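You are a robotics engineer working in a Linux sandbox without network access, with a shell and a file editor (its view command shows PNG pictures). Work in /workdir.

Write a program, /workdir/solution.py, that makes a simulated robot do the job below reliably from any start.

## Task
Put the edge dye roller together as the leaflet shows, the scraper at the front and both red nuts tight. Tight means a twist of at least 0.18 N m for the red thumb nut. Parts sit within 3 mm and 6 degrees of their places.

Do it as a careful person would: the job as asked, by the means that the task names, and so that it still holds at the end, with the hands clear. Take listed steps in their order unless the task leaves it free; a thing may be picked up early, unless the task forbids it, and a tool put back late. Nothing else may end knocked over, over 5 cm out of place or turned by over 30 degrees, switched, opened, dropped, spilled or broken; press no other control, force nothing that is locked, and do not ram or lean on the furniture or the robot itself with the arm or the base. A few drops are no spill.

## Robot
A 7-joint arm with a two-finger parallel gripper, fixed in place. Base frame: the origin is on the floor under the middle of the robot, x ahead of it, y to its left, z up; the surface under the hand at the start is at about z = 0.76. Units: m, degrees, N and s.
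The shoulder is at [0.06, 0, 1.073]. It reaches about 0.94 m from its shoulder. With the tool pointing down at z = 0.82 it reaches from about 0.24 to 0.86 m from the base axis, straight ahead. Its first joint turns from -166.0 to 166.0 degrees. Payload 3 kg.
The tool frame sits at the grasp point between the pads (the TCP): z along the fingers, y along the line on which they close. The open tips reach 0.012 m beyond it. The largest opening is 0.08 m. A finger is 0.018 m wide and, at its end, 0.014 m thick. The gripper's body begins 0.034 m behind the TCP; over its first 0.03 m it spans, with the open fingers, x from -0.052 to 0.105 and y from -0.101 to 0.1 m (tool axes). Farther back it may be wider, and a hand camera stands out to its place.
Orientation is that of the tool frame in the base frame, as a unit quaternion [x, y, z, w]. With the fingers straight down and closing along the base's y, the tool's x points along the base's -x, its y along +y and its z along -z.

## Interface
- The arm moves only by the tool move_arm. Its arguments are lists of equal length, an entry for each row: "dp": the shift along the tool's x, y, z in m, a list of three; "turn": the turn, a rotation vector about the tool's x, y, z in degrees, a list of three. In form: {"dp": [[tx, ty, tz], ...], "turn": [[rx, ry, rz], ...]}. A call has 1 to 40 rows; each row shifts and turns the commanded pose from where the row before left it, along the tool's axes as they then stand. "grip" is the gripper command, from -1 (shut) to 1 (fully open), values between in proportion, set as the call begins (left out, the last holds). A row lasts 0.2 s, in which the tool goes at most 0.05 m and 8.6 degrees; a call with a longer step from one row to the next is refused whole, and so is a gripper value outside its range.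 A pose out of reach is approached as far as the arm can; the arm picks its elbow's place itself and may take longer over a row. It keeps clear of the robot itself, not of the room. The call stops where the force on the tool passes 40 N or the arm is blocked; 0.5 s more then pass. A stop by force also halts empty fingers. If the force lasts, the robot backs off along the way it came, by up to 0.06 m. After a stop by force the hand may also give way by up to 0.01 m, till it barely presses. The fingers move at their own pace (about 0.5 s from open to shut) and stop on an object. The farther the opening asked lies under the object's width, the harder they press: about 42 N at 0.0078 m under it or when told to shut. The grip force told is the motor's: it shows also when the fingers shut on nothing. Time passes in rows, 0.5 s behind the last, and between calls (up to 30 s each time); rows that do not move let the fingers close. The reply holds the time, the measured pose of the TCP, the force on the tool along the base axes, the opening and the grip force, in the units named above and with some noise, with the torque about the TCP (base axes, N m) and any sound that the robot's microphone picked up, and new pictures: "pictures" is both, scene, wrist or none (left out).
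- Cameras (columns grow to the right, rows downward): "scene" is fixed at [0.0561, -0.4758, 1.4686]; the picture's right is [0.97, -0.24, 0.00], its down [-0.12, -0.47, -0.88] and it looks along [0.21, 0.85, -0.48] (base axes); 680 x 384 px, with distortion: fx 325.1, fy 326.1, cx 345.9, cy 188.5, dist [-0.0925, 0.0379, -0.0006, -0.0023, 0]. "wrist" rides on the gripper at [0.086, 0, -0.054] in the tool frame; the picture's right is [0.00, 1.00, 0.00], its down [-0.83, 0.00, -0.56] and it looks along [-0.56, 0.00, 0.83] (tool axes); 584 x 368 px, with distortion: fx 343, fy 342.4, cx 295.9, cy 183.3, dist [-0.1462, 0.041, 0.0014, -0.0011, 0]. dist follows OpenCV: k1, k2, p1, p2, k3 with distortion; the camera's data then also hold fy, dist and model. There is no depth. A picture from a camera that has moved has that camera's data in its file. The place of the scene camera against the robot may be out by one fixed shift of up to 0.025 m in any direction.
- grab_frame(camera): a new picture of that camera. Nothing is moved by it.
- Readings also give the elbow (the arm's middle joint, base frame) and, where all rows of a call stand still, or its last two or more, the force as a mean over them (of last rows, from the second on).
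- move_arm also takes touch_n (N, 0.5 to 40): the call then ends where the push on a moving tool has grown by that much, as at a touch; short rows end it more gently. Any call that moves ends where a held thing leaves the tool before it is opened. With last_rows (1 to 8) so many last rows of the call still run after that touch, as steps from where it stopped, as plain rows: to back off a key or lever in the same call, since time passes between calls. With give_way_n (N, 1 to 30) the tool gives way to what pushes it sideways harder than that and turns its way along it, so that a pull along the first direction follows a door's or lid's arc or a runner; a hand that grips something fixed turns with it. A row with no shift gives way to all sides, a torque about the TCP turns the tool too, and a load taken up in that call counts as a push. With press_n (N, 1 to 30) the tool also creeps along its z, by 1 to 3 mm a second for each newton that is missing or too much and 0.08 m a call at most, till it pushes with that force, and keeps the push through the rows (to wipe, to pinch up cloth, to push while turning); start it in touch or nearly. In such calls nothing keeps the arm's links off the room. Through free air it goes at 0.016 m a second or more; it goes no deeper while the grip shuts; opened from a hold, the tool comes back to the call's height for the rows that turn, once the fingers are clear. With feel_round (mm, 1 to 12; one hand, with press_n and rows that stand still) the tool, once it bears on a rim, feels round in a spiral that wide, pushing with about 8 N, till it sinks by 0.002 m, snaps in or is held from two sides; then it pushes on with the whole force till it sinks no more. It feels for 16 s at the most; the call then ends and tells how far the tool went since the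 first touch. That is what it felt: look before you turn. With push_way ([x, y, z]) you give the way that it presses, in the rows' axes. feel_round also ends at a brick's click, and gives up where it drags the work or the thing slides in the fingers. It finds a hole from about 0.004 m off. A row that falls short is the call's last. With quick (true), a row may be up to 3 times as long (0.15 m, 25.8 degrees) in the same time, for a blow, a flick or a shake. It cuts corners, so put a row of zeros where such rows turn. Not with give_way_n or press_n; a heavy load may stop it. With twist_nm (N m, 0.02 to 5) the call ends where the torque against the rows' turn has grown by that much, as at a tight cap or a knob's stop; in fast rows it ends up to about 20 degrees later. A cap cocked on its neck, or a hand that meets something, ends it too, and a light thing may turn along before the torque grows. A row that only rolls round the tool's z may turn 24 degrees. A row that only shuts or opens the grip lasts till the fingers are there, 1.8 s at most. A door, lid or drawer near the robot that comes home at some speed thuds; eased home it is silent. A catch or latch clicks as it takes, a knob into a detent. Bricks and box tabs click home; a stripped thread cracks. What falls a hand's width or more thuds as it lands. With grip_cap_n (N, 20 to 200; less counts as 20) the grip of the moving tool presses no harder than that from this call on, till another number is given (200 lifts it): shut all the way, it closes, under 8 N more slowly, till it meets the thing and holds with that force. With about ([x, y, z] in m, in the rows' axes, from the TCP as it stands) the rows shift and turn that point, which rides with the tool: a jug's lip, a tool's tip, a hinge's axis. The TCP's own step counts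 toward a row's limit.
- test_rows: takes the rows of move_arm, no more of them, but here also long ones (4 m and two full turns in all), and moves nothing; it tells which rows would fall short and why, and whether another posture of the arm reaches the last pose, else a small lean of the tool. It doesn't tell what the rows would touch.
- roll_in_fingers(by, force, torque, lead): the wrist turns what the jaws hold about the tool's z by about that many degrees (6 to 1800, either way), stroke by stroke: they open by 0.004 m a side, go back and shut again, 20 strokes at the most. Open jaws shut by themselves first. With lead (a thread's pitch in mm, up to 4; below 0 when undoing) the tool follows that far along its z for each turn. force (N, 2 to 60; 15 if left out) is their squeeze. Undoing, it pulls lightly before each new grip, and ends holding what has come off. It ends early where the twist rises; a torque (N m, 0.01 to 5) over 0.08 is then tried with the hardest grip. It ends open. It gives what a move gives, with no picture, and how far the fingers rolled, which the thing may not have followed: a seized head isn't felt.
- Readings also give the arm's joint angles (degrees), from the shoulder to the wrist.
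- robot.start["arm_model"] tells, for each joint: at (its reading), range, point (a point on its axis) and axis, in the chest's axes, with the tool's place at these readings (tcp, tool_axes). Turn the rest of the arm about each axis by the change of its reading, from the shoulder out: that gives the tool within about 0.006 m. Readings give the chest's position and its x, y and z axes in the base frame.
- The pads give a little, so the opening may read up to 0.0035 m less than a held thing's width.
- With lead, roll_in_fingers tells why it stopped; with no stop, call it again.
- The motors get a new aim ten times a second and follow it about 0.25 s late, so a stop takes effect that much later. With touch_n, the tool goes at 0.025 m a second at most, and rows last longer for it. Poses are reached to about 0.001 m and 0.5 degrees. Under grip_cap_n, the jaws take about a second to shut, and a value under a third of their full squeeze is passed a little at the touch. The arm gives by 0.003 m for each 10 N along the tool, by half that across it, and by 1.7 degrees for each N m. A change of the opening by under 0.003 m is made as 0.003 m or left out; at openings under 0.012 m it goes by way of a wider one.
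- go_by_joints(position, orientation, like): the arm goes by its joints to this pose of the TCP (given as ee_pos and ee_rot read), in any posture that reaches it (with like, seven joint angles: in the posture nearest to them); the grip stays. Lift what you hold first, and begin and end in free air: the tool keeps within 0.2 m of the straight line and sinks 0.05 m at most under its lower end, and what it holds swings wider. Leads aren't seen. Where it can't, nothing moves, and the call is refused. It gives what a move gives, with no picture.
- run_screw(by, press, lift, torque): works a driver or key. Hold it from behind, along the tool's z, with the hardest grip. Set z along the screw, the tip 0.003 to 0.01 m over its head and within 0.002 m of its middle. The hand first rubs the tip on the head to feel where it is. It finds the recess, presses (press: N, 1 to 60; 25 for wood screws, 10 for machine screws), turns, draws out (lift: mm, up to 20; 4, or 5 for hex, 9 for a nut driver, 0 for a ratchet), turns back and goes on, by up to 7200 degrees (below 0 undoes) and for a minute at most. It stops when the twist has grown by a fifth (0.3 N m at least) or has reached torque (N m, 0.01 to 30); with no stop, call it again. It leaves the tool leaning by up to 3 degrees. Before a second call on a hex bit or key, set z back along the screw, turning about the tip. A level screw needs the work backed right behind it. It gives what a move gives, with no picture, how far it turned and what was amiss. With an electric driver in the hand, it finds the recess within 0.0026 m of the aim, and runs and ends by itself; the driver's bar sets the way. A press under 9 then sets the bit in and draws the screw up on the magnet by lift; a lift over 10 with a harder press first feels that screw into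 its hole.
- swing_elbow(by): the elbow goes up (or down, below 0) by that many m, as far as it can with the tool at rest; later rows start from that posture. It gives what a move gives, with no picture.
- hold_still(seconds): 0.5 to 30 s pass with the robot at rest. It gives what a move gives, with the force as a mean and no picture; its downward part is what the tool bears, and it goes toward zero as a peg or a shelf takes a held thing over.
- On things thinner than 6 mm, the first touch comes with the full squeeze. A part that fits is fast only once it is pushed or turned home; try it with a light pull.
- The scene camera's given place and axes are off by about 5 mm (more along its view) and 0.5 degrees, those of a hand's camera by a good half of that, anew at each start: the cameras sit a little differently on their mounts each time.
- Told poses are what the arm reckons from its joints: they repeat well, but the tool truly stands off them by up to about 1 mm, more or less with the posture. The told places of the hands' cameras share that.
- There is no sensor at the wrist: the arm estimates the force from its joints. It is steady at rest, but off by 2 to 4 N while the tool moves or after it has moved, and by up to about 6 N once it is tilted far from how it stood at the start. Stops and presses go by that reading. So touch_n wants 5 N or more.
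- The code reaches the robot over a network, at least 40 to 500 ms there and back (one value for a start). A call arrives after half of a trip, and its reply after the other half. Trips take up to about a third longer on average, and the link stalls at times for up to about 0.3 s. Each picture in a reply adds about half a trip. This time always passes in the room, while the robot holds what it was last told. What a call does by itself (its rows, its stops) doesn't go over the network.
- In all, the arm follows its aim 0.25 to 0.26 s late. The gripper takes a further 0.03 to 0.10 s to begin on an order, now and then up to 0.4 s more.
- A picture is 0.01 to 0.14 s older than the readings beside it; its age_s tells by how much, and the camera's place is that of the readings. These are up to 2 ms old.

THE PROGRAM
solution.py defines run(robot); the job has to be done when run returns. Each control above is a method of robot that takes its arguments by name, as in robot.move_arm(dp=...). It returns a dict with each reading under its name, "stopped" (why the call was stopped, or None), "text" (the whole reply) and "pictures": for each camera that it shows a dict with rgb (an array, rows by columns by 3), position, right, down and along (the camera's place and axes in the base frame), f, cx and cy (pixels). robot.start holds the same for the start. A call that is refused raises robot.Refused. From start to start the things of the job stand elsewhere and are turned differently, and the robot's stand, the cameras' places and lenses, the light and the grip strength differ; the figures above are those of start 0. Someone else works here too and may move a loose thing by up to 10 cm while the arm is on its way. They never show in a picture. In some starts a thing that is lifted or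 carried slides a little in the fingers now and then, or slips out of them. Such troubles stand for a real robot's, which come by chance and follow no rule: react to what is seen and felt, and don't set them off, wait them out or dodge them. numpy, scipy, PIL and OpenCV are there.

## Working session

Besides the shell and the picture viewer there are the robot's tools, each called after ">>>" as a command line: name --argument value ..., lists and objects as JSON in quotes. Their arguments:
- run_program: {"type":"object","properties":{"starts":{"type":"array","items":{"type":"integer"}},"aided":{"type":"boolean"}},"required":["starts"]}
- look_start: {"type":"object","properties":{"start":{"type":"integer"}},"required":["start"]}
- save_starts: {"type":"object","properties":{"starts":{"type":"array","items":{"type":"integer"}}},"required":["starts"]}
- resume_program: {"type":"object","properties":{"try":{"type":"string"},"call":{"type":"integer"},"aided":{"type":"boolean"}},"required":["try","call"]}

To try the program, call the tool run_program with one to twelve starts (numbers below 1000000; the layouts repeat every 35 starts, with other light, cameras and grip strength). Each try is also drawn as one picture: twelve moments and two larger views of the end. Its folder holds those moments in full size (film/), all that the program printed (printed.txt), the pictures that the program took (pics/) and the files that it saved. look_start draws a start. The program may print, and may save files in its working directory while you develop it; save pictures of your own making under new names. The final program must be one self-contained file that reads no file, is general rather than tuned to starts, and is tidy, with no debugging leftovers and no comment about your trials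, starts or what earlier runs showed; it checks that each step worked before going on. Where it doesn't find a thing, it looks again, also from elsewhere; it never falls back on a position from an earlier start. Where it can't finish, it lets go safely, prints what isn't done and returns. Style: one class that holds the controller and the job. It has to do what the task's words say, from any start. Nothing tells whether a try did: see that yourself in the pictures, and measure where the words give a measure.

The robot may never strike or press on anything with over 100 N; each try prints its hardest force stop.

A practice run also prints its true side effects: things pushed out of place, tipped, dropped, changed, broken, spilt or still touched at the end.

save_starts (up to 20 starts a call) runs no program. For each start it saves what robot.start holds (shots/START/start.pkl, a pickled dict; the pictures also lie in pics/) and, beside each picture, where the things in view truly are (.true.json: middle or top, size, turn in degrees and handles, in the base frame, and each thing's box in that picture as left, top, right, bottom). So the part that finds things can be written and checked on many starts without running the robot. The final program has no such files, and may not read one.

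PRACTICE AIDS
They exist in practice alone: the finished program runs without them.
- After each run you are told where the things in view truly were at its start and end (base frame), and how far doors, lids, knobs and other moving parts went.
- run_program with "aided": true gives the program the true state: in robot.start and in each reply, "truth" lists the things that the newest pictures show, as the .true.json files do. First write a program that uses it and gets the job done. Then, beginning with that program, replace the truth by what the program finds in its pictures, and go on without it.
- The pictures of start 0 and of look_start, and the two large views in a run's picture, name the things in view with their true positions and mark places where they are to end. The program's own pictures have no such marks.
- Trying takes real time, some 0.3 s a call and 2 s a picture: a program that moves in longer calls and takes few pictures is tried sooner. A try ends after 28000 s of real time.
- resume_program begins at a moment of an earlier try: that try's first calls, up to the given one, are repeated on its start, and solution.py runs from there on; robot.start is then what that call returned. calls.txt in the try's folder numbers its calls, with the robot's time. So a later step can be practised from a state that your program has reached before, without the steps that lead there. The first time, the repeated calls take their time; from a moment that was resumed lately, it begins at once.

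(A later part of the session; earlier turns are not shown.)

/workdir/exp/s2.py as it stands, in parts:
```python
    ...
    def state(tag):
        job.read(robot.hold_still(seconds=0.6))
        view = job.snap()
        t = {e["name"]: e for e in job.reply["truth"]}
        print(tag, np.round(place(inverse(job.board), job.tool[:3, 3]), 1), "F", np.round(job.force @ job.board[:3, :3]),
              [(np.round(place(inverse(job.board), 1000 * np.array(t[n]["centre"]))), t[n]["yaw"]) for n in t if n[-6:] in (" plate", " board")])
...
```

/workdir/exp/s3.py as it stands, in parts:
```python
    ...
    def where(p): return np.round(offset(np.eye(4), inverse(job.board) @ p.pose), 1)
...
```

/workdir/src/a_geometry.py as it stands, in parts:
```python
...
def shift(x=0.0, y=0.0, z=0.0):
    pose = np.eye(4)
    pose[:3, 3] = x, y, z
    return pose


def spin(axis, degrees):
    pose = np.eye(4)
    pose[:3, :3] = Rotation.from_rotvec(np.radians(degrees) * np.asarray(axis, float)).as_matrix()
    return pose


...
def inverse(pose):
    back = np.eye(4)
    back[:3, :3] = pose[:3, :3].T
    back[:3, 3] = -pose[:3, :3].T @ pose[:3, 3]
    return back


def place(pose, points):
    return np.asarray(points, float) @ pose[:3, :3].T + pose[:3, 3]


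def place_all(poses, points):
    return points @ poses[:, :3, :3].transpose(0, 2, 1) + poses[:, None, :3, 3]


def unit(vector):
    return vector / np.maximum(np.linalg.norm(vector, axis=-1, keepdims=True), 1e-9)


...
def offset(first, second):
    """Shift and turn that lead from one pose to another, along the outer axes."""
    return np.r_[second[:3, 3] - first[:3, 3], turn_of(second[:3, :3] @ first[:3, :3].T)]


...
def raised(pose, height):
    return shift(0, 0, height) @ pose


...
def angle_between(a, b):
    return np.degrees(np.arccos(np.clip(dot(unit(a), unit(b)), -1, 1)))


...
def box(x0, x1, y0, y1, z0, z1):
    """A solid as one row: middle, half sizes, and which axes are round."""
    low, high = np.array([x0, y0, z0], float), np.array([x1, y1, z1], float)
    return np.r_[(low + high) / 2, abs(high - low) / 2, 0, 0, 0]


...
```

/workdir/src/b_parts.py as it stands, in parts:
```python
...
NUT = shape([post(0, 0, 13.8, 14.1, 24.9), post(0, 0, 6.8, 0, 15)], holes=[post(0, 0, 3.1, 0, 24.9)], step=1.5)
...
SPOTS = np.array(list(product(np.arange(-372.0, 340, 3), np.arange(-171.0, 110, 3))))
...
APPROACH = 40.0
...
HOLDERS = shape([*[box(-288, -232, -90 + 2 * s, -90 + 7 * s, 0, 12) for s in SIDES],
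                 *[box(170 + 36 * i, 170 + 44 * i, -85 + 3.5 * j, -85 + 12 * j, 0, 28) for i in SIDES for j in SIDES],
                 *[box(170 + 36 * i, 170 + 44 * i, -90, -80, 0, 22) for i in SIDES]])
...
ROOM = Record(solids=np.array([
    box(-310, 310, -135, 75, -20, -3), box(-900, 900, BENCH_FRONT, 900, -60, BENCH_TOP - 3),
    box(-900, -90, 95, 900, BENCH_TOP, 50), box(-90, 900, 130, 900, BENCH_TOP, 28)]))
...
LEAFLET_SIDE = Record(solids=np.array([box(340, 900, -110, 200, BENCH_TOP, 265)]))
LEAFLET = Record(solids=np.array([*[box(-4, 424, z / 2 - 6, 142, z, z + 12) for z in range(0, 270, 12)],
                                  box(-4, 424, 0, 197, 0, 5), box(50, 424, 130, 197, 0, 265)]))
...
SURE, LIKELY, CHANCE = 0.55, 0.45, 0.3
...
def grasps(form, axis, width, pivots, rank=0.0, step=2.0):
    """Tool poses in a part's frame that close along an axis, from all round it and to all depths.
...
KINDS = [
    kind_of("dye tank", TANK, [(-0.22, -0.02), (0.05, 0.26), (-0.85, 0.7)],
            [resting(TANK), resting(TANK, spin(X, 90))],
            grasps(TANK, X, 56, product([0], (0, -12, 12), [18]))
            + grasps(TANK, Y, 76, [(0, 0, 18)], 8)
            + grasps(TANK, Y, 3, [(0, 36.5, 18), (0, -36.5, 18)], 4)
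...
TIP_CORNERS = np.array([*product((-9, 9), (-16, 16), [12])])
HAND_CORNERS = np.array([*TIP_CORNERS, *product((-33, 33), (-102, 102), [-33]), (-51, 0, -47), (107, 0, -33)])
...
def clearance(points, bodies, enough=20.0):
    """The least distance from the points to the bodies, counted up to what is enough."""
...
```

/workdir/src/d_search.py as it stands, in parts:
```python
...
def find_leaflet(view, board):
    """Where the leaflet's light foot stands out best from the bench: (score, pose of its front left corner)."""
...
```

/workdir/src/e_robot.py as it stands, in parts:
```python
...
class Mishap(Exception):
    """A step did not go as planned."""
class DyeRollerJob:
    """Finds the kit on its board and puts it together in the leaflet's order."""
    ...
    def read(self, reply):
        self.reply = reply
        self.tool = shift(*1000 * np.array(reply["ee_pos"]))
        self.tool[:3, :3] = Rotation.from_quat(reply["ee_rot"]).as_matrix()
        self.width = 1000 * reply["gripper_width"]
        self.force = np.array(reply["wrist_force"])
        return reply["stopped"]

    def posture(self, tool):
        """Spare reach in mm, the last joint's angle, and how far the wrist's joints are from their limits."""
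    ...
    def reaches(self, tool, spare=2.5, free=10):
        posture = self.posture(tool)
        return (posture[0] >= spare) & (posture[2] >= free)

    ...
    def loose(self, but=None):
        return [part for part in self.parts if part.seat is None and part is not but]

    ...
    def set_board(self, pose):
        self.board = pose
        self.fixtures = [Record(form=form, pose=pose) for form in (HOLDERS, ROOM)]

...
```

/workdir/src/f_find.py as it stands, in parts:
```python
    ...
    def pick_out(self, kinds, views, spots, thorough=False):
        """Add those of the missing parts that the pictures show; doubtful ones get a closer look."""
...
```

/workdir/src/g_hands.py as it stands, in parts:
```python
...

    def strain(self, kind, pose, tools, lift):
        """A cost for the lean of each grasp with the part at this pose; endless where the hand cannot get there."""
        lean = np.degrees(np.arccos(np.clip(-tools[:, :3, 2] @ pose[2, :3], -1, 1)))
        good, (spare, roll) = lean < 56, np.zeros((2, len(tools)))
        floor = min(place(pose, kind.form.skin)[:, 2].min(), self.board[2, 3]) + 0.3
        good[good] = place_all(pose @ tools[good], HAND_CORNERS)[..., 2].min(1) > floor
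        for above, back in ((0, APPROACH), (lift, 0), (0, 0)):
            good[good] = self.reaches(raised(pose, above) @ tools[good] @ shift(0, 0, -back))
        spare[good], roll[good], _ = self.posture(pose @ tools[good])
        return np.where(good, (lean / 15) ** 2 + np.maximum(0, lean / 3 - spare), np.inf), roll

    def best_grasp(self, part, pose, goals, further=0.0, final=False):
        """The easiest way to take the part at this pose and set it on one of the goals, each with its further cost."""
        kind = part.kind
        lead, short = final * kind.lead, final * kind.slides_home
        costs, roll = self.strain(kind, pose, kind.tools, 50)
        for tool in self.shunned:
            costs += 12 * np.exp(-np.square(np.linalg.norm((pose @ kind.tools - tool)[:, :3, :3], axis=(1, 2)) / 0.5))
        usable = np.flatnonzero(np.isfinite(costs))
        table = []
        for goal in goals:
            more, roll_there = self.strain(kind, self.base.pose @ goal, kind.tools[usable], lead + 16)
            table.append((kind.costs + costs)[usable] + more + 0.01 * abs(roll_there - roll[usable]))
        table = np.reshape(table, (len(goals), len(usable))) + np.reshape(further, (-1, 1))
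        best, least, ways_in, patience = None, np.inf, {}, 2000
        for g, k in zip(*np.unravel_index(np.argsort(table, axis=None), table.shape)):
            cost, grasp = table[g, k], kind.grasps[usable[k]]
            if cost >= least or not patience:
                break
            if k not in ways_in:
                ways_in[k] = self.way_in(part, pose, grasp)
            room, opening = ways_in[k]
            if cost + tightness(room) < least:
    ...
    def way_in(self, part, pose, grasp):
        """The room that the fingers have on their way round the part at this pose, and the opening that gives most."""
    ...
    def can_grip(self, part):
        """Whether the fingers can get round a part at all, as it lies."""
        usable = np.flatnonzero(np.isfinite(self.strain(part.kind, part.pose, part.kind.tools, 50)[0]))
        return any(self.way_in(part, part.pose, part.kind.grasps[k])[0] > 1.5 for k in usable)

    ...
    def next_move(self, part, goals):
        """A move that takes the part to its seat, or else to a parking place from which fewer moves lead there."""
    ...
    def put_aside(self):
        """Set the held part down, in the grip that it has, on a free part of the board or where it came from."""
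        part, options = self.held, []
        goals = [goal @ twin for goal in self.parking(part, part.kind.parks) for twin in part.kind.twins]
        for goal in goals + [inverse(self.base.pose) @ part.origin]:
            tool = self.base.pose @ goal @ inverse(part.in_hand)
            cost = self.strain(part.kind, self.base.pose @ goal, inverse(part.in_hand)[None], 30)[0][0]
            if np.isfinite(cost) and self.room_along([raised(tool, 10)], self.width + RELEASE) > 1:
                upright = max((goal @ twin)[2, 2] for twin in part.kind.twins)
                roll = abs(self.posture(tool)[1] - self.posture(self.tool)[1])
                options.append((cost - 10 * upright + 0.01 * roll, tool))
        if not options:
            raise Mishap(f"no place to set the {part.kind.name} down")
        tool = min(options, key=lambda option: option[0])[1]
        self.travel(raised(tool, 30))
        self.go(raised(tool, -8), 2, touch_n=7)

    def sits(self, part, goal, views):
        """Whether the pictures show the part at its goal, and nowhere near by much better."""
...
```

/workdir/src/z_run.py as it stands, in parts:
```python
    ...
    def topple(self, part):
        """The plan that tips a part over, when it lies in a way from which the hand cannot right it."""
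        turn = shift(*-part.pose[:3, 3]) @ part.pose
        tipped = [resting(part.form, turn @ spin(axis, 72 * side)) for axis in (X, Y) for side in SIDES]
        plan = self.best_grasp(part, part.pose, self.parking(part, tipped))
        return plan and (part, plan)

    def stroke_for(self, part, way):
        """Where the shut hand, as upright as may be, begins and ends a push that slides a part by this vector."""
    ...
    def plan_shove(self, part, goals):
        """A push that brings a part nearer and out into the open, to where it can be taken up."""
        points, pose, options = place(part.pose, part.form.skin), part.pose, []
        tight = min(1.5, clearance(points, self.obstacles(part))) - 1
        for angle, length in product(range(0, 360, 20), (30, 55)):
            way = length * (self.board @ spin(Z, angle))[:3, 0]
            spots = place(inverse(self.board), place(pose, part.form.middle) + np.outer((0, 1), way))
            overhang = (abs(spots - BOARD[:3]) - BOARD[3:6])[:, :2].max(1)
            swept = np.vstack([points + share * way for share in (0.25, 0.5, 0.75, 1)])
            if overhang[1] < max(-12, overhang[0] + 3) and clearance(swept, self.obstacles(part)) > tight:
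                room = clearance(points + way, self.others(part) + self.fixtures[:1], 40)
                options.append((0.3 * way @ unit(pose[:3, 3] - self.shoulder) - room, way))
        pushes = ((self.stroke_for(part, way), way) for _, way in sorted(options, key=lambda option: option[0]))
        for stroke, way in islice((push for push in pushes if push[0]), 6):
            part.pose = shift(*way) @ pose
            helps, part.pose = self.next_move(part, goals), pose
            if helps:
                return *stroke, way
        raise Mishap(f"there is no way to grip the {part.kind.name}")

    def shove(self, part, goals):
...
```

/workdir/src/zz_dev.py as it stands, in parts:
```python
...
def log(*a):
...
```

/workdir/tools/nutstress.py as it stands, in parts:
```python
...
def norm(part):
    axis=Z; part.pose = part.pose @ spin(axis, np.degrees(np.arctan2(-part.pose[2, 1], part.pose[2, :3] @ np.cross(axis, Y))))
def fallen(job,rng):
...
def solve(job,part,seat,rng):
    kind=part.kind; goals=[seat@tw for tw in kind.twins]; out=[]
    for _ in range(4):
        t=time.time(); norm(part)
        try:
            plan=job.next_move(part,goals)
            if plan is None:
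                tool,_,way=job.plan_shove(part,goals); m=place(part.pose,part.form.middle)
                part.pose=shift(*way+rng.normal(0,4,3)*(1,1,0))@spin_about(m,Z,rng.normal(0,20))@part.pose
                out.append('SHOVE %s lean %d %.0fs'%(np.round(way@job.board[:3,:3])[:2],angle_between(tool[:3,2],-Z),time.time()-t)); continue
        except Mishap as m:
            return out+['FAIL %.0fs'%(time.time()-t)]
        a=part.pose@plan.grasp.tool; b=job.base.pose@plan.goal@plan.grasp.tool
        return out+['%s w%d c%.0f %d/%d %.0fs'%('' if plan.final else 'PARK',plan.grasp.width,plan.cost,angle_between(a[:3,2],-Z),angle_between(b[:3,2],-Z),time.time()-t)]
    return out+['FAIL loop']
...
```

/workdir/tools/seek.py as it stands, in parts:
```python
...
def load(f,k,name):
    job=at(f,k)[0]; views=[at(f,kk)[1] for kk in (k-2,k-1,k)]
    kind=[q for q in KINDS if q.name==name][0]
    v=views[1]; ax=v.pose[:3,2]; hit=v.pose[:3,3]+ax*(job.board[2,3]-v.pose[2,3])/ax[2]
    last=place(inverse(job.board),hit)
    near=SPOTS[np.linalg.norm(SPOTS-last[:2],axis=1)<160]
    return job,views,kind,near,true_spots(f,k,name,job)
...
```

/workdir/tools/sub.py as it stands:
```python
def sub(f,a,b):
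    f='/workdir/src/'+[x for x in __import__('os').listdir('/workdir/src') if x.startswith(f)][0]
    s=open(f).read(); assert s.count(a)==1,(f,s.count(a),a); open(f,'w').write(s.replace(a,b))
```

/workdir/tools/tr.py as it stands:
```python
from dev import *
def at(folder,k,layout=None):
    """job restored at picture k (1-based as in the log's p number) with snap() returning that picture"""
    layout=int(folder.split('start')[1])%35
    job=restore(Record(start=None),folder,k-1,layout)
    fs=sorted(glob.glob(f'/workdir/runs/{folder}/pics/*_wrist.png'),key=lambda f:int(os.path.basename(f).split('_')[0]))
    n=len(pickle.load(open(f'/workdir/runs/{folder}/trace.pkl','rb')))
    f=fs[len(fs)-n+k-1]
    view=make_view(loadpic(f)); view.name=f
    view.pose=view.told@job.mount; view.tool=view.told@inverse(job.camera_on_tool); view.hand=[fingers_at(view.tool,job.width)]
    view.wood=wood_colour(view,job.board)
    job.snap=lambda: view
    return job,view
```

View /workdir/view/a.png

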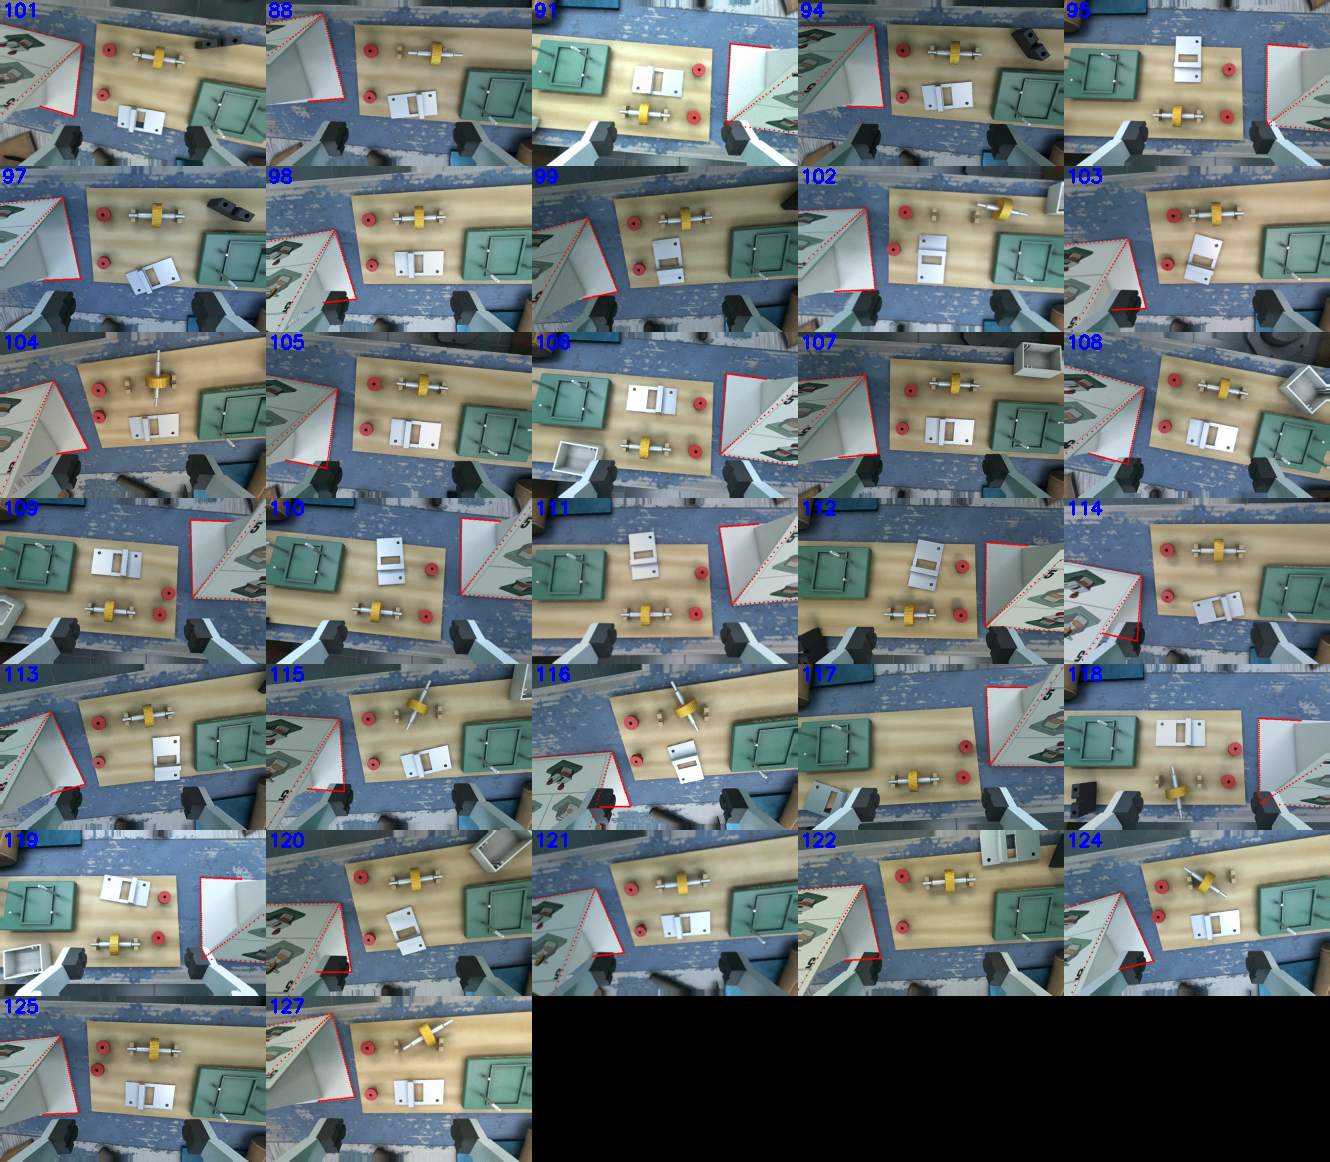

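```bash
cd /workdir/tools; export OMP_NUM_THREADS=1 OPENBLAS_NUM_THREADS=1; cat > /tmp/e.py <<'EOF'
from sub import sub
sub('b_','''box(-4, 424, z / 2 - 6, 142, z, z + 12) for z in range(0, 270, 12)],
                                  box(-4, 424, 0, 197, 0, 5),''','''box(-3, 423, z / 2 - 5, 140, z, z + 12) for z in range(0, 270, 12)],
                                  box(-3, 423, 0, 196, 0, 5),''')
sub('b_','box(50, 424, 130, 197, 0, 265)','box(50, 423, 130, 196, 0, 265)')
sub('e_','''        self.fixtures = []
''','''        self.leaflet = None
        self.fixtures = []
''')
sub('e_','''        self.fixtures = [Record(form=form, pose=pose) for form in (HOLDERS, ROOM)]
''','''        self.fixtures = [Record(form=form, pose=pose) for form in (HOLDERS, ROOM)]
        self.fixtures.append(self.leaflet or Record(form=LEAFLET_SIDE, pose=pose))

    def set_leaflet(self, pose):
        self.leaflet = self.fixtures[-1] = Record(form=LEAFLET, pose=pose)
''')
sub('f_','''                self.pick_out(KINDS, views, SPOTS)
''','''                score, leaflet = find_leaflet(views[-1], self.board)
                log("leaflet", score, leaflet is not None and offset(np.eye(4), inverse(self.board) @ leaflet))
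                if score > SURE:
                    self.set_leaflet(leaflet)
                self.pick_out(KINDS, views, SPOTS)
''')
sub('b_','''27.6, [(0, 0, 19.5)], step=3.0)],
''','''27.6, [(0, 0, 19.5)], step=3.0)]
            + grasps(NUT, spin(Y, 26)[:3, 2], 31, [(3.5, 0, 12.5)], 10, 1.0),
''')
sub('g_','''    def sits(self, part, goal, views):
        """Whether the pictures show the part at its goal, and nowhere near by much better."""''','''    def sits(self, part, goal, views, ratio=0.8):
        """Whether the pictures show the part at its goal, and by this ratio as well as anywhere near by."""''')
sub('g_','0.8 * near','ratio * near')
sub('z_run','''        return [part for part in self.parts if part.seat is not None and not self.sits(part, part.seat, views)]
''','''        return [part for part in self.parts if part.seat is not None and not self.sits(part, part.seat, views, 0.7)]
''')
sub('zz_','''    job.set_board(state.get("board", state["base"]))
''','''    job.leaflet = state.get("leaflet")
    job.set_board(state.get("board", state["base"]))
''')
sub('zz_','''board=job.board, tool''','''board=job.board, leaflet=job.leaflet, tool''')
EOF
PYTHONPATH=. python /tmp/e.py; cat > /tmp/a.py <<'EOF'
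from tr import *
import time
for k in (125,138):
    job,view=at('044_start117',k)
    job.set_leaflet(job.board@pickle.load(open('/workdir/view/leaf.pkl','rb'))[117%35])
    nut=[p for p in job.loose()][0]; kind=nut.kind
    costs,roll=job.strain(kind,nut.pose,kind.tools,50)
    us=np.flatnonzero(np.isfinite(costs))
    ok=[(kind.grasps[k].width,round(kind.costs[k]+costs[k]),job.way_in(nut,nut.pose,kind.grasps[k]),round(place(nut.pose@kind.tools[k],TIP_CORNERS)[:,2].min()-job.board[2,3],1)) for k in us]
    ok=[o for o in ok if o[2][0]>1.5]
    print(len(kind.tools),len(us),len(ok),sorted(ok,key=lambda o:o[1])[:5], [o for o in sorted(ok,key=lambda o:o[1]) if o[0]==31][:8])
    t=time.time(); plan=job.next_move(nut,[kind.seats[1]@tw for tw in kind.twins]); print(plan and (plan.final,plan.cost,plan.grasp.width),time.time()-t)
EOF
PYTHONPATH=.:$PYTHONPATH timeout 300 python /tmp/a.py
```

```text
10764 116 0 [] []
None 0.12425732612609863
10764 210 88 [(27.6, 14, (np.float64(3.5307500819259303), 39.6), np.float64(6.0)), (27.6, 15, (np.float64(2.6631224153309176), 34.6), np.float64(4.4)), (27.6, 15, (np.float64(3.4813953693219446), 34.6), np.float64(5.2)), (27.6, 15, (np.float64(3.4813953693219446), 34.6), np.float64(5.2)), (27.6, 16, (np.float64(3.45565635811613), 34.6), np.float64(5.2))] []
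(True, np.float64(31.105569700911587), 27.6) 0.09475946426391602
```

```bash
cd /workdir/tools; export OMP_NUM_THREADS=1 OPENBLAS_NUM_THREADS=1; cat > /tmp/e.py <<'EOF'
from sub import sub
sub('b_','''27.6, [(0, 0, 19.5)], step=3.0)]
            + grasps(NUT, spin(Y, 26)[:3, 2], 31, [(3.5, 0, 12.5)], 10, 1.0),
''','''27.6, [(0, 0, 19.5)], step=3.0)],
''')
EOF
PYTHONPATH=. python /tmp/e.py; export LEAF=1; (timeout 280 python nutstress.py 1 $(seq 6 34) > /tmp/n1.txt 2>&1 &) ; timeout 200 python -X faulthandler -c "
import sys,cProfile,pstats,signal
sys.argv=['x','1','5']
def h(*a): raise KeyboardInterrupt
signal.signal(signal.SIGALRM,h); signal.alarm(120)
p=cProfile.Profile(); p.enable()
try: exec(open('nutstress.py').read())
except KeyboardInterrupt:
    import traceback; traceback.print_exc(limit=6); print(offset(np.eye(4),inverse(job.board)@part.pose), part.pose[:3,3])
p.disable(); pstats.Stats(p).sort_stats('cumtime').print_stats(14)
" 2>&1 | cut -c1-150 | grep -v '^$' | head -50; sleep 100; cat /tmp/n1.txt
```

```text
Traceback (most recent call last):
  File "<string>", line 7, in <module>
    try: exec(open('nutstress.py').read())
         ~~~~^^^^^^^^^^^^^^^^^^^^^^^^^^^^^
  File "<string>", line 40, in <module>
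  File "<string>", line 24, in solve
  File "all", line 1313, in next_move
  File "all", line 1235, in best_grasp
  File "all", line 1221, in strain
KeyboardInterrupt
Traceback (most recent call last):
  File "<string>", line 10, in <module>
    p.disable(); pstats.Stats(p).sort_stats('cumtime').print_stats(14)
    ^^^^^^^^^
AttributeError: 'numpy.ndarray' object has no attribute 'disable'
[225.    11.    24.9  170.81  56.79  -0.  ] [ 849.27 -345.18  795.6 ]
```

```bash
cd /workdir/tools; pkill -f nutstress; export OMP_NUM_THREADS=1 OPENBLAS_NUM_THREADS=1; timeout 200 python plan.py 0 5 12 22 > /tmp/p_old.txt; cat > /tmp/e.py <<'EOF'
from sub import sub
sub('g_','''    def strain(self, kind, pose, tools, lift):
        """A cost for the lean of each grasp with the part at this pose; endless where the hand cannot get there."""
        lean = np.degrees(np.arccos(np.clip(-tools[:, :3, 2] @ pose[2, :3], -1, 1)))
        good, (spare, roll) = lean < 56, np.zeros((2, len(tools)))
        floor = min(place(pose, kind.form.skin)[:, 2].min(), self.board[2, 3]) + 0.3
        good[good] = place_all(pose @ tools[good], HAND_CORNERS)[..., 2].min(1) > floor
        for above, back in ((0, APPROACH), (lift, 0), (0, 0)):
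            good[good] = self.reaches(raised(pose, above) @ tools[good] @ shift(0, 0, -back))
        spare[good], roll[good], _ = self.posture(pose @ tools[good])
        return np.where(good, (lean / 15) ** 2 + np.maximum(0, lean / 3 - spare), np.inf), roll
''','''    def strain(self, kind, poses, tools, lift):
        """A cost for the lean of each grasp at each pose of a part, endless where out of reach; and the hand's roll."""
        leans = np.degrees(np.arccos(np.clip(-poses[:, 2, :3] @ tools[:, :3, 2].T, -1, 1)))
        floors = np.minimum(place_all(poses, kind.form.skin)[..., 2].min(1), self.board[2, 3]) + 0.3
        p, t = np.nonzero(leans < 56)
        hands = poses[p] @ tools[t]
        good = place_all(hands, HAND_CORNERS)[..., 2].min(1) > floors[p]
        for above, back in ((0, APPROACH), (lift, 0), (0, 0)):
            good[good] = self.reaches(raised(hands[good], above) @ shift(0, 0, -back))
        costs, rolls, pairs = np.full(leans.shape, np.inf), np.zeros(leans.shape), (p[good], t[good])
        spare, rolls[pairs], _ = self.posture(hands[good])
        costs[pairs] = (leans[pairs] / 15) ** 2 + np.maximum(0, leans[pairs] / 3 - spare)
        return costs, rolls
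''')
sub('g_','''        costs, roll = self.strain(kind, pose, kind.tools, 50)
''','''        (costs,), (roll,) = self.strain(kind, pose[None], kind.tools, 50)
''')
sub('g_','''        for goal in goals:
            more, roll_there = self.strain(kind, self.base.pose @ goal, kind.tools[usable], lead + 16)
            table.append((kind.costs + costs)[usable] + more + 0.01 * abs(roll_there - roll[usable]))
''','''        for some in np.array_split(np.reshape(goals, (-1, 4, 4)), len(goals) // 100 + 1):
            more, roll_there = self.strain(kind, self.base.pose @ some, kind.tools[usable], lead + 16)
            table.append((kind.costs + costs)[usable] + more + 0.01 * abs(roll_there - roll[usable]))
''')
sub('g_','''        table = np.reshape(table, (len(goals), len(usable))) + np.reshape(further, (-1, 1))
''','''        table = np.vstack(table) + np.reshape(further, (-1, 1))
''')
sub('g_','''self.strain(part.kind, part.pose, part.kind.tools, 50)[0]))''','''self.strain(part.kind, part.pose[None], part.kind.tools, 50)[0]))''')
sub('g_','''self.strain(part.kind, self.base.pose @ goal, inverse(part.in_hand)[None], 30)[0][0]''','''self.strain(part.kind, self.base.pose @ goal[None], inverse(part.in_hand)[None], 30)[0].item()''')
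EOF
PYTHONPATH=. python /tmp/e.py; time timeout 200 python plan.py 0 5 12 22 > /tmp/p_new.txt; diff /tmp/p_old.txt /tmp/p_new.txt && echo same; cat /tmp/p_new.txt | cut -c1-500; export LEAF=1; timeout 150 python nutstress.py 1 5 6 7 8
```

```text
2c2
< 5 dye  w56 c15 r0.0 o74 lean18/17 [0, -3, 28] | scra w48 c13 r0.0 o66 lean2/5 [0, 1, 36] | bear w60 c8 r0.0 o78 lean5/5 [-2, 0, 34] | bear w60 c9 r0.0 o78 lean6/5 [2, 0, 34] | roll w16 c14 r0.0 o34 lean0/0 [0, 0, 20] | fencPARK w11 c51 r0.0 o29 lean30/29 [18, -21, 22] 8s | fenc w60 c14 r0.0 o78 lean0/0 [14, 0, 15] | thum w27 c9 r0.0 o45 lean0/0 [0, 0, 18] | stroke 0 180 | thum w27 c48 r0.0 o45 lean42/41 [-7, -6, 30] 11s | stroke 3 54
---
> 5 dye  w56 c15 r0.0 o74 lean18/17 [0, -3, 28] | scra w48 c13 r0.0 o66 lean2/5 [0, 1, 36] | bear w60 c8 r0.0 o78 lean5/5 [-2, 0, 34] | bear w60 c9 r0.0 o78 lean6/5 [2, 0, 34] | roll w16 c14 r0.0 o34 lean0/0 [0, 0, 20] | fencPARK w11 c51 r0.0 o29 lean30/29 [18, -21, 22] 9s | fenc w60 c14 r0.0 o78 lean0/0 [14, 0, 15] | thum w27 c9 r0.0 o45 lean0/0 [0, 0, 18] | stroke 0 180 | thum w27 c48 r0.0 o45 lean42/41 [-7, -6, 30] 8s | stroke 3 54
0 dye  w56 c11 r0.0 o74 lean12/11 [0, -2, 30] | scra w48 c13 r0.0 o66 lean6/5 [0, -1, 36] | bear w60 c9 r0.0 o78 lean6/5 [2, 0, 34] | bear w60 c9 r0.0 o78 lean5/5 [2, 0, 34] | roll w16 c14 r0.0 o34 lean0/0 [0, 0, 20] | fenc w60 c14 r0.0 o72 lean0/0 [14, 0, 15] | thum w27 c9 r0.0 o45 lean0/0 [0, 0, 18] | stroke 0 180 | thum w27 c9 r0.0 o45 lean6/5 [0, 0, 19] | stroke 0 180
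5 dye  w56 c15 r0.0 o74 lean18/17 [0, -3, 28] | scra w48 c13 r0.0 o66 lean2/5 [0, 1, 36] | bear w60 c8 r0.0 o78 lean5/5 [-2, 0, 34] | bear w60 c9 r0.0 o78 lean6/5 [2, 0, 34] | roll w16 c14 r0.0 o34 lean0/0 [0, 0, 20] | fencPARK w11 c51 r0.0 o29 lean30/29 [18, -21, 22] 9s | fenc w60 c14 r0.0 o78 lean0/0 [14, 0, 15] | thum w27 c9 r0.0 o45 lean0/0 [0, 0, 18] | stroke 0 180 | thum w27 c48 r0.0 o45 lean42/41 [-7, -6, 30] 8s | stroke 3 54
12 dye  w56 c12 r0.0 o74 lean12/11 [0, -2, 30] | scra w48 c13 r0.0 o66 lean5/5 [0, -1, 36] | bear w60 c9 r0.0 o78 lean5/5 [2, 0, 34] | bear w60 c9 r0.0 o78 lean6/5 [-2, 0, 34] | roll w16 c14 r0.0 o34 lean0/0 [0, 0, 20] | fenc w60 c31 r0.0 o78 lean35/36 [24, 0, 16] | thum w27 c9 r0.0 o45 lean6/5 [0, 0, 19] | stroke 0 180 | thum w27 c17 r0.0 o45 lean25/24 [-2, 0, 24] | stroke 0 180
22 dye  w3 c18 r0.0 o21 lean0/0 [0, -36, 24] | scra w48 c13 r0.0 o66 lean6/5 [0, -1, 36] | bear w60 c9 r0.0 o78 lean5/5 [2, 0, 34] | bear w60 c9 r0.0 o78 lean5/5 [2, 0, 34] | roll w16 c14 r0.0 o34 lean0/0 [0, 0, 20] | fenc w60 c14 r0.0 o72 lean0/0 [14, 0, 15] | thum w27 c9 r0.0 o45 lean6/5 [0, 0, 19] | stroke 0 180 | thum w27 c9 r0.0 o45 lean0/0 [0, 0, 18] | stroke 0 180
5 [225  11  12] -143 -1.0 FAIL 111s
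real	0m50.685s
user	0m49.298s
sys	0m1.333s
```

```bash
cd /workdir/tools; export OMP_NUM_THREADS=1 OPENBLAS_NUM_THREADS=1 LEAF=1; cat > /tmp/a.py <<'EOF'
from nutstress import *
import cProfile,pstats
s=int(sys.argv[1]); rng=np.random.default_rng([1,s]); job=setup(s)
job.set_leaflet(job.board@pickle.load(open('/workdir/view/leaf.pkl','rb')).get(s,shift(345,-80,-9)))
part=fallen(job,rng); norm(part); print(offset(np.eye(4),inverse(job.board)@part.pose), job.can_grip(part))
_bg=DyeRollerJob.best_grasp
def bg(self,part,pose,goals,*a,**k):
    t=time.time(); r=_bg(self,part,pose,goals,*a,**k)
    if time.time()-t>.5 or pose is part.pose: print('  ',pose is part.pose,len(goals),np.round((inverse(job.board)@pose)[:3,3]),round(pose[2,2],1),r and round(r.cost),round(time.time()-t,1),flush=True)
    return r
DyeRollerJob.best_grasp=bg
pr=cProfile.Profile(); pr.enable()
print(solve(job,part,part.kind.seats[1],rng))
pr.disable(); pstats.Stats(pr).sort_stats('cumtime').print_stats(12)
EOF
(PYTHONPATH=.:$PYTHONPATH timeout 200 python /tmp/a.py 5 > /tmp/n1.txt 2>&1 &); PYTHONPATH=.:$PYTHONPATH timeout 200 python /tmp/a.py 6 > /tmp/n2.txt 2>&1; sleep 30; for f in /tmp/n1.txt /tmp/n2.txt; do grep -v '^$' $f | cut -c1-130 | awk 'NR<10 || /True/ || !/False/' | head -36; done
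```

```text
[225.    11.    24.9  170.81  56.79  -0.  ] True
   True 18 [225.  11.  25.] -1.0 None 0.0
   True 1206 [225.  11.  25.] -1.0 None 0.1
   True 594 [225.  11.  25.] -1.0 None 0.0
   True 18 [170.  11.  25.] -1.0 None 0.0
   True 1206 [170.  11.  25.] -1.0 None 0.0
   False 1206 [-166.  -31.   14.] 0.0 45 0.5
   True 594 [170.  11.  25.] -1.0 None 0.0
   True 18 [240. -15.  25.] -1.0 None 0.0
   True 1206 [240. -15.  25.] -1.0 None 0.0
   True 594 [240. -15.  25.] -1.0 None 0.0
   True 18 [267. -24.  25.] -1.0 None 0.0
   True 1206 [267. -24.  25.] -1.0 None 0.0
   True 594 [267. -24.  25.] -1.0 None 0.0
   True 18 [195.  11.  25.] -1.0 None 0.0
   True 1206 [195.  11.  25.] -1.0 None 0.1
   True 594 [195.  11.  25.] -1.0 None 0.0
   True 18 [248.  -8.  25.] -1.0 None 0.0
   True 1206 [248.  -8.  25.] -1.0 None 0.0
   True 594 [248.  -8.  25.] -1.0 None 0.0
   True 18 [173.  30.  25.] -1.0 None 0.0
   True 1206 [173.  30.  25.] -1.0 None 0.0
   True 594 [173.  30.  25.] -1.0 None 0.0
['FAIL 129s']
         65119133 function calls (65119058 primitive calls) in 128.501 seconds
   Ordered by: cumulative time
   List reduced from 187 to 12 due to restriction <12>
   ncalls  tottime  percall  cumtime  percall filename:lineno(function)
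        1    0.000    0.000  128.501  128.501 /workdir/tools/nutstress.py:19(solve)
        7    0.024    0.003  122.551   17.507 all:1304(next_move)
     1008    0.014    0.000  122.268    0.121 /tmp/a.py:7(bg)
     1008    1.410    0.001  122.243    0.121 all:1228(best_grasp)
        1    0.002    0.002  110.352  110.352 all:1613(plan_shove)
    49760    0.265    0.000   71.558    0.001 all:946(room_along)
   133325   34.177    0.000   68.343    0.001 all:400(clearance)
    17647    0.431    0.000   49.989    0.003 all:1260(way_in)
[257.    13.    24.9  -14.03 179.45   0.  ] True
   True 18 [257.  13.  25.] -1.0 None 0.0
   True 1332 [257.  13.  25.] -1.0 None 0.1
   True 468 [257.  13.  25.] -1.0 None 0.0
   True 18 [267. -41.  25.] -1.0 None 0.0
   True 1332 [267. -41.  25.] -1.0 None 0.1
   True 468 [267. -41.  25.] -1.0 None 0.0
   True 18 [202.  13.  25.] -1.0 None 0.0
   True 1332 [202.  13.  25.] -1.0 None 0.1
   True 468 [202.  13.  25.] -1.0 None 0.0
   True 18 [234.  -6.  25.] -1.0 None 0.0
   True 1332 [234.  -6.  25.] -1.0 None 0.0
   True 468 [234.  -6.  25.] -1.0 None 0.0
   True 18 [284. -35.  25.] -1.0 None 0.0
   True 1332 [284. -35.  25.] -1.0 None 0.1
   True 468 [284. -35.  25.] -1.0 None 0.0
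   True 18 [229.   3.  25.] -1.0 None 0.0
   True 1332 [229.   3.  25.] -1.0 None 0.1
   True 468 [229.   3.  25.] -1.0 None 0.0
   True 18 [262. -17.  25.] -1.0 None 0.0
   True 1332 [262. -17.  25.] -1.0 None 0.1
   True 468 [262. -17.  25.] -1.0 None 0.0
['FAIL 119s']
         54576838 function calls (54576775 primitive calls) in 118.804 seconds
   Ordered by: cumulative time
   List reduced from 187 to 12 due to restriction <12>
   ncalls  tottime  percall  cumtime  percall filename:lineno(function)
        1    0.000    0.000  118.804  118.804 /workdir/tools/nutstress.py:19(solve)
        7    0.030    0.004  113.187   16.170 all:1304(next_move)
      959    0.014    0.000  112.814    0.118 /tmp/a.py:7(bg)
      959    1.485    0.002  112.789    0.118 all:1228(best_grasp)
        1    0.002    0.002  101.822  101.822 all:1613(plan_shove)
    43410    0.254    0.000   59.467    0.001 all:946(room_along)
   117143   29.008    0.000   56.266    0.000 all:400(clearance)
     4774    3.516    0.001   47.635    0.010 all:1214(strain)
    22950    7.878    0.000   39.456    0.002 all:859(posture)
```

```bash
cd /workdir/tools; export OMP_NUM_THREADS=1 OPENBLAS_NUM_THREADS=1 LEAF=1; cat > /tmp/e.py <<'EOF'
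from sub import sub
sub('z_run','''        """A push that brings a part nearer and out into the open, to where it can be taken up."""''','''        """A push that brings a part nearer and out into the open, if possible to where it can be taken up."""''')
sub('z_run','''                options.append((0.3 * way @ unit(pose[:3, 3] - self.shoulder) - room, way))
        pushes = ((self.stroke_for(part, way), way) for _, way in sorted(options, key=lambda option: option[0]))
        for stroke, way in islice((push for push in pushes if push[0]), 6):
            part.pose = shift(*way) @ pose
            helps, part.pose = self.next_move(part, goals), pose
            if helps:
                return *stroke, way
        raise Mishap(f"there is no way to grip the {part.kind.name}")
''','''                room += 0.4 * clearance(points + way, self.fixtures[-1:], 110)
                options.append((0.3 * way @ unit(pose[:3, 3] - self.shoulder) - room, way))
        pushes = ((self.stroke_for(part, way), way) for _, way in sorted(options, key=lambda option: option[0]))
        others = []
        for stroke, way in islice((push for push in pushes if push[0]), 6):
            part.pose = shift(*way) @ pose
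            helps, part.pose = self.next_move(part, goals), pose
            if helps:
                return *stroke, way
            others.append((*stroke, way))
        if not others:
            raise Mishap(f"there is no way to grip the {part.kind.name}")
        return others[0]
''')
EOF
PYTHONPATH=. python /tmp/e.py; python - <<'EOF'
s=open('nutstress.py').read()
s=s.replace("""            if plan is None:
                tool""","""            if plan is None and job.topple(part):
                plan=job.topple(part)[1]; return out+['TOPPLE c%.0f %.0fs'%(plan.cost,time.time()-t)]
            if plan is None:
                tool""")
open('nutstress.py','w').write(s)
EOF
(timeout 500 python nutstress.py 1 $(seq 5 34) > /tmp/n1.txt 2>&1 &) ; timeout 500 python nutstress.py 2 $(seq 0 34) > /tmp/n2.txt 2>&1; cat /tmp/n1.txt /tmp/n2.txt
```

```text
5 [225  11  12] -143 -1.0 TOPPLE c72 16s
6 [257  13  12] 8 -1.0 TOPPLE c34 13s
7 [258 -19  12] 95 -1.0 TOPPLE c35 13s
8 [296 -35  12] -79 0.4 SHOVE [-27.  48.] lean 8 24s | PARK w27 c40 18/1 6s
9 [274  31  12] -13 0.4 PARK w27 c32 1/1 7s
10 [260 -58  12] -91 -1.0 TOPPLE c36 15s
11 [227  12  12] 113 0.4 PARK w27 c32 8/8 6s
12 [271 -48  12] 102 0.4 PARK w27 c88 27/19 6s
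13 [239 -59  12] -107 0.4 PARK w27 c45 20/8 7s
14 [249 -44  12] 150 0.4  w27 c23 27/36 0s
15 [253 -67  12] 45 0.4  w27 c23 15/48 0s
16 [239 -96  12] 103 0.4 SHOVE [ 15. -26.] lean 0 1s |  w27 c21 27/36 0s
17 [273 -11  12] -131 0.4  w27 c23 21/42 0s
18 [240 -64  12] 171 0.4  w27 c29 31/36 0s
19 [235 -81  12] 157 0.4 PARK w27 c45 18/3 7s
20 [221 -43  12] 84 0.4  w27 c26 9/54 0s
21 [192 -39  12] 63 0.4 PARK w27 c31 4/3 7s
22 [262 -37  12] 142 0.4  w27 c21 27/36 0s
23 [249 -88  12] 174 0.4  w27 c20 27/36 0s
24 [208  13  12] -57 0.4  w27 c28 9/54 0s
25 [271 -67  12] -68 0.4 PARK w27 c39 18/1 7s
26 [274 -12  12] 156 0.4  w27 c21 22/42 0s
27 [263 -73  12] -159 0.4  w27 c21 21/42 0s
28 [ 281 -114   12] 125 0.4  w27 c23 27/36 0s
29 [274 -50  12] 74 0.4 PARK w27 c41 20/7 6s
30 [238 -65  12] -74 0.4 SHOVE [ 28. -48.] lean 8 0s |  w27 c21 33/30 0s
31 [218  -6  12] -82 0.4  w27 c22 27/36 0s
32 [306  45  12] 176 0.4  w27 c21 21/42 0s
33 [258 -60  12] -77 0.4  w27 c22 21/41 0s
34 [295 -93  12] 172 0.4  w27 c20 27/36 0s
0 [ 227 -132   12] -97 0.4  w27 c23 31/35 0s
1 [288 -35  12] 171 0.4  w27 c23 21/41 0s
2 [254 -27  12] -150 0.4  w27 c21 27/36 0s
3 [247 -92  12] -148 0.4  w27 c33 19/53 0s
4 [251 -56  12] -136 0.4  w27 c21 21/42 0s
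5 [255  -6  12] 74 -1.0 SHOVE [-55.   0.] lean 27 101s | TOPPLE c35 14s
6 [251 -83  12] 165 0.4  w27 c21 27/36 0s
7 [270  37  12] 126 0.4 FAIL 4s
8 [225 -55  12] -146 0.4  w27 c21 21/42 0s
9 [247 -82  12] 77 0.4  w27 c32 31/36 0s
10 [241   0  12] -50 0.4 PARK w27 c32 3/3 6s
11 [217 -25  12] 7 0.4  w27 c27 9/54 0s
12 [276  19  12] -45 0.4 SHOVE [-42.  35.] lean 27 8s | SHOVE [-30.   0.] lean 36 3s |  w27 c21 33/30 0s
13 [212 -28  12] -138 0.4  w27 c22 21/42 0s
14 [278 -90  12] -162 -1.0 TOPPLE c34 12s
15 [288  43  12] -171 0.4  w27 c21 22/42 0s
16 [310  30  12] -83 0.4 FAIL 8s
17 [ 275 -106   12] 16 0.4  w27 c26 9/54 0s
18 [250 -58  12] -141 0.4  w27 c21 21/42 0s
19 [277 -57  12] 144 0.4  w27 c21 27/36 0s
20 [ 252 -107   12] 177 0.4  w27 c20 27/36 0s
21 [268 -19  12] -33 0.4 PARK w27 c54 20/8 7s
22 [217   2  12] -18 0.4  w27 c26 9/54 0s
23 [305 -41  12] 125 0.4 FAIL 24s
24 [ 223 -116   12] -113 0.4  w27 c26 9/54 0s
25 [274 -56  12] 29 0.4 PARK w27 c35 14/14 7s
26 [265 -38  12] -20 0.4 PARK w27 c36 20/20 8s
27 [234 -93  12] 128 -1.0 TOPPLE c36 16s
28 [232  40  12] 12 0.4  w27 c34 19/54 0s
29 [248 -37  12] -96 0.4  w27 c23 15/48 0s
30 [263 -87  12] 132 0.4 PARK w27 c40 18/1 8s
31 [252 -79  12] -118 0.4  w27 c30 31/35 0s
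32 [264  10  12] -85 0.4 PARK w27 c47 23/14 7s
33 [227 -87  12] -60 0.4  w27 c37 36/30 0s
34 [242 -60  12] -4 0.4  w27 c24 15/48 0s
```

```bash
cd /workdir/tools; export OMP_NUM_THREADS=1 OPENBLAS_NUM_THREADS=1 LEAF=1; cat > /tmp/a.py <<'EOF'
from nutstress import *
for s in (7,16,23):
    rng=np.random.default_rng([2,s]); job=setup(s)
    leaf=pickle.load(open('/workdir/view/leaf.pkl','rb')).get(s,shift(345,-80,-9)); job.set_leaflet(job.board@leaf)
    part=fallen(job,rng); norm(part); m=place(part.pose,NUT.middle)
    print(s,place(inverse(job.board),m), 'leaf',leaf[:2,3],'dist',np.linalg.norm((m-job.shoulder)[:2]),'out',unit((m-job.shoulder)*(1,1,0))@job.board[:3,:3], job.can_grip(part))
    for ang in range(0,360,20):
        way=30*(job.board@spin(Z,ang))[:3,0]
        r=job.stroke_for(part,way)
        if r: print('  ',ang,angle_between(r[0][:3,2],-Z))
    fx=job.fixtures; job.fixtures=fx[:2]
    print('  no leaflet:',[(ang,round(angle_between(r[0][:3,2],-Z))) for ang in range(0,360,20) for r in [job.stroke_for(part,30*(job.board@spin(Z,ang))[:3,0])] if r])
EOF
PYTHONPATH=.:$PYTHONPATH timeout 200 python /tmp/a.py
```

```text
7 [270.    37.    11.68] leaf [ 330. -110.] dist 899.136631230712 out [0.5  0.87 0.  ] False
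  no leaflet: []
16 [310.    30.    11.68] leaf [360. -90.] dist 865.2176901205291 out [0.45 0.9  0.  ] False
   60 27.00000000000001
   80 27.00000000000001
  no leaflet: [(0, 27), (20, 27), (40, 27), (60, 27), (80, 27), (100, 27), (120, 27), (140, 27), (160, 27), (180, 27), (320, 27), (340, 27)]
23 [305.   -41.    11.68] leaf [345. -80.] dist 769.4398773538284 out [0.62 0.79 0.  ] False
   280 17.999999999999986
  no leaflet: [(0, 0), (20, 0), (40, 0), (60, 0), (80, 0), (100, 0), (120, 0), (140, 0), (160, 0), (180, 0), (200, 0), (220, 0), (240, 0), (260, 0), (280, 0), (300, 0), (320, 0), (340, 0)]
```

```bash
cd /workdir/tools; export OMP_NUM_THREADS=1 OPENBLAS_NUM_THREADS=1 LEAF=1; cat > /tmp/e.py <<'EOF'
from sub import sub
sub('z_run','product(range(0, 360, 20), (30, 55))','product(range(0, 360, 15), (30, 55))')
sub('z_run','''        goes, trouble = Counter(), None
''','''        goes, trouble = Counter(), None
''')
EOF
PYTHONPATH=. python /tmp/e.py; python - <<'EOF'
s=open('plan.py').read()
s=s.replace("    job.survey=lambda","    if os.environ.get('LEAF') and s in pickle.load(open('/workdir/view/leaf.pkl','rb')): job.set_leaflet(job.board@pickle.load(open('/workdir/view/leaf.pkl','rb'))[s])\n    job.survey=lambda")
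open('plan.py','w').write(s)
EOF
(timeout 500 python plan.py $(seq 0 34) > /tmp/n1.txt 2>&1 &) ; timeout 400 python stress.py 4 101 $(seq 0 34) > /tmp/n2.txt 2>&1; grep -v '^  *$' /tmp/n1.txt | grep -v '^\[' | python -c "
import sys
for l in sys.stdin:
    p=l.strip().split(' | '); print(p[0].split()[0],' | '.join(' '.join(w for w in q.split('[')[0].split() if not w.startswith(('r0','o'))) for q in p if q.startswith(('fenc','thum','FAIL','NOG')) or 'PARK' in q))"; cat /tmp/n2.txt
```

```text
0 fenc w60 c14 lean0/0 | thum w27 c9 lean0/0 | thum w27 c9 lean0/0
1 fenc w60 c31 lean29/30 | thum w27 c9 lean5/5 | thum w27 c25 lean29/30
2 fenc w60 c14 lean0/0 | thum w27 c9 lean0/0 | thum w27 c9 lean6/5
3 bearPARK w44 c60 lean5/5 | fenc w60 c14 lean0/0 | thum w27 c9 lean4/5 | thum w27 c9 lean7/5
4 fenc w60 c31 lean29/30 | thum w27 c9 lean0/0 | thum w27 c9 lean6/5
5 fencPARK w11 c51 lean30/29 | fenc w60 c14 lean0/0 | thum w27 c9 lean0/0 | thum w27 c30 lean30/29
6 fenc w60 c15 lean0/0 | thum w27 c9 lean5/5 | thum w27 c13 lean17/18
7 fenc w60 c18 lean12/11 | thum w27 c9 lean0/0 | thum w27 c43 lean42/42
8 fenc w11 c38 lean18/17 | thum w27 c9 lean5/5 | thum w27 c9 lean6/5
9 fenc w60 c16 lean0/0 | thum w27 c9 lean0/0 | thum w27 c9 lean5/5
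10 fenc w60 c14 lean0/0 | thum w27 c8 lean0/0 | thum w27 c8 lean0/0
11 fenc w60 c15 lean6/5 | thum w27 c9 lean0/0 | thum w27 c11 lean12/12
0 [219, -32, 0, 0, 0, 0] fen w60 c13 0/0
1 [197, -38, 0, 0, 0, 0] fen w11 c35 23/23
2 [137, -38, 0, 0, 0, 0] fen w60 c13 0/0
3 [144, -35, 0, 0, 0, 0] fen w60 c13 0/0
4 [251, 13, 0, 0, 0, 0] fen w44 c120 11/11 | fen w60 c13 0/0
5 [230, -3, 0, 0, 0, -80] fen w60 c19 11/11
6 [136, -10, 0, 0, 0, -83] fen w60 c28 29/29
7 [123, 11, 0, 0, 0, -100] fen w11 c38 5/5 | fen w60 c14 0/0
8 [199, 13, 0, 0, 0, 87] fen w60 c14 0/0
9 [208, -9, 0, 0, 0, -163] fen w60 c16 5/5
10 [137, -31, 0, 0, 0, 10] fen w60 c13 0/0
11 [230, 4, 0, 0, 0, -79] fen w11 c38 17/17
12 [-91, -88, 0, 0, 0, -20] fen w11 c38 5/5 | fen w60 c14 0/0
13 [141, -36, 0, 0, 0, 0] fen w60 c13 0/0
14 [164, -12, 0, 0, 0, -10] fen w60 c13 0/0
15 [159, -8, 0, 0, 0, 102] fen w60 c19 12/12
16 [152, -31, 0, 0, 0, 0] fen w60 c13 0/0
17 [-25, -101, 0, 0, 0, 3] fen w11 c37 5/5 | fen w60 c13 0/0
18 [164, -20, 0, 0, 0, -169] fen w60 c15 0/0
19 [223, -25, 0, 0, 0, 0] fen w60 c13 0/0
20 [235, 37, 0, 0, 0, 0] fen w60 c20 23/23
21 [131, -89, 0, 0, 0, 179] fen w60 c15 0/0
22 [209, -32, 0, 0, 0, 0] fen w60 c15 0/0
23 [148, -41, 0, 0, 0, -44] fen w11 c37 5/5 | fen w60 c13 0/0
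24 [228, -35, 0, 0, 0, 9] fen w60 c28 24/24
25 [203, -12, 0, 0, 0, -89] fen w60 c14 5/5
26 [-82, -98, 0, 0, 0, -1] fen w11 c37 5/5 | fen w60 c13 0/0
27 [182, -25, 0, 0, 0, 25] fen w60 c17 5/5
28 [176, -39, 0, 0, 0, 0] fen w60 c14 0/0
29 [168, -55, 0, 0, 0, 93] fen w60 c14 0/0
30 [148, -37, 0, 0, 0, -12] fen w60 c13 0/0
31 [174, -3, 0, 0, 0, 2] fen w60 c13 0/0
32 [133, 19, 0, 0, 0, -90] fen w11 c40 11/11
33 [133, 5, 0, 0, 0, 72] fen w60 c25 11/11
34 [246, 34, 0, 0, 0, 0] SHOVE [29. -8.] lean 8 19s | fen w44 c86 11/12 | fen w60 c13 0/0
```

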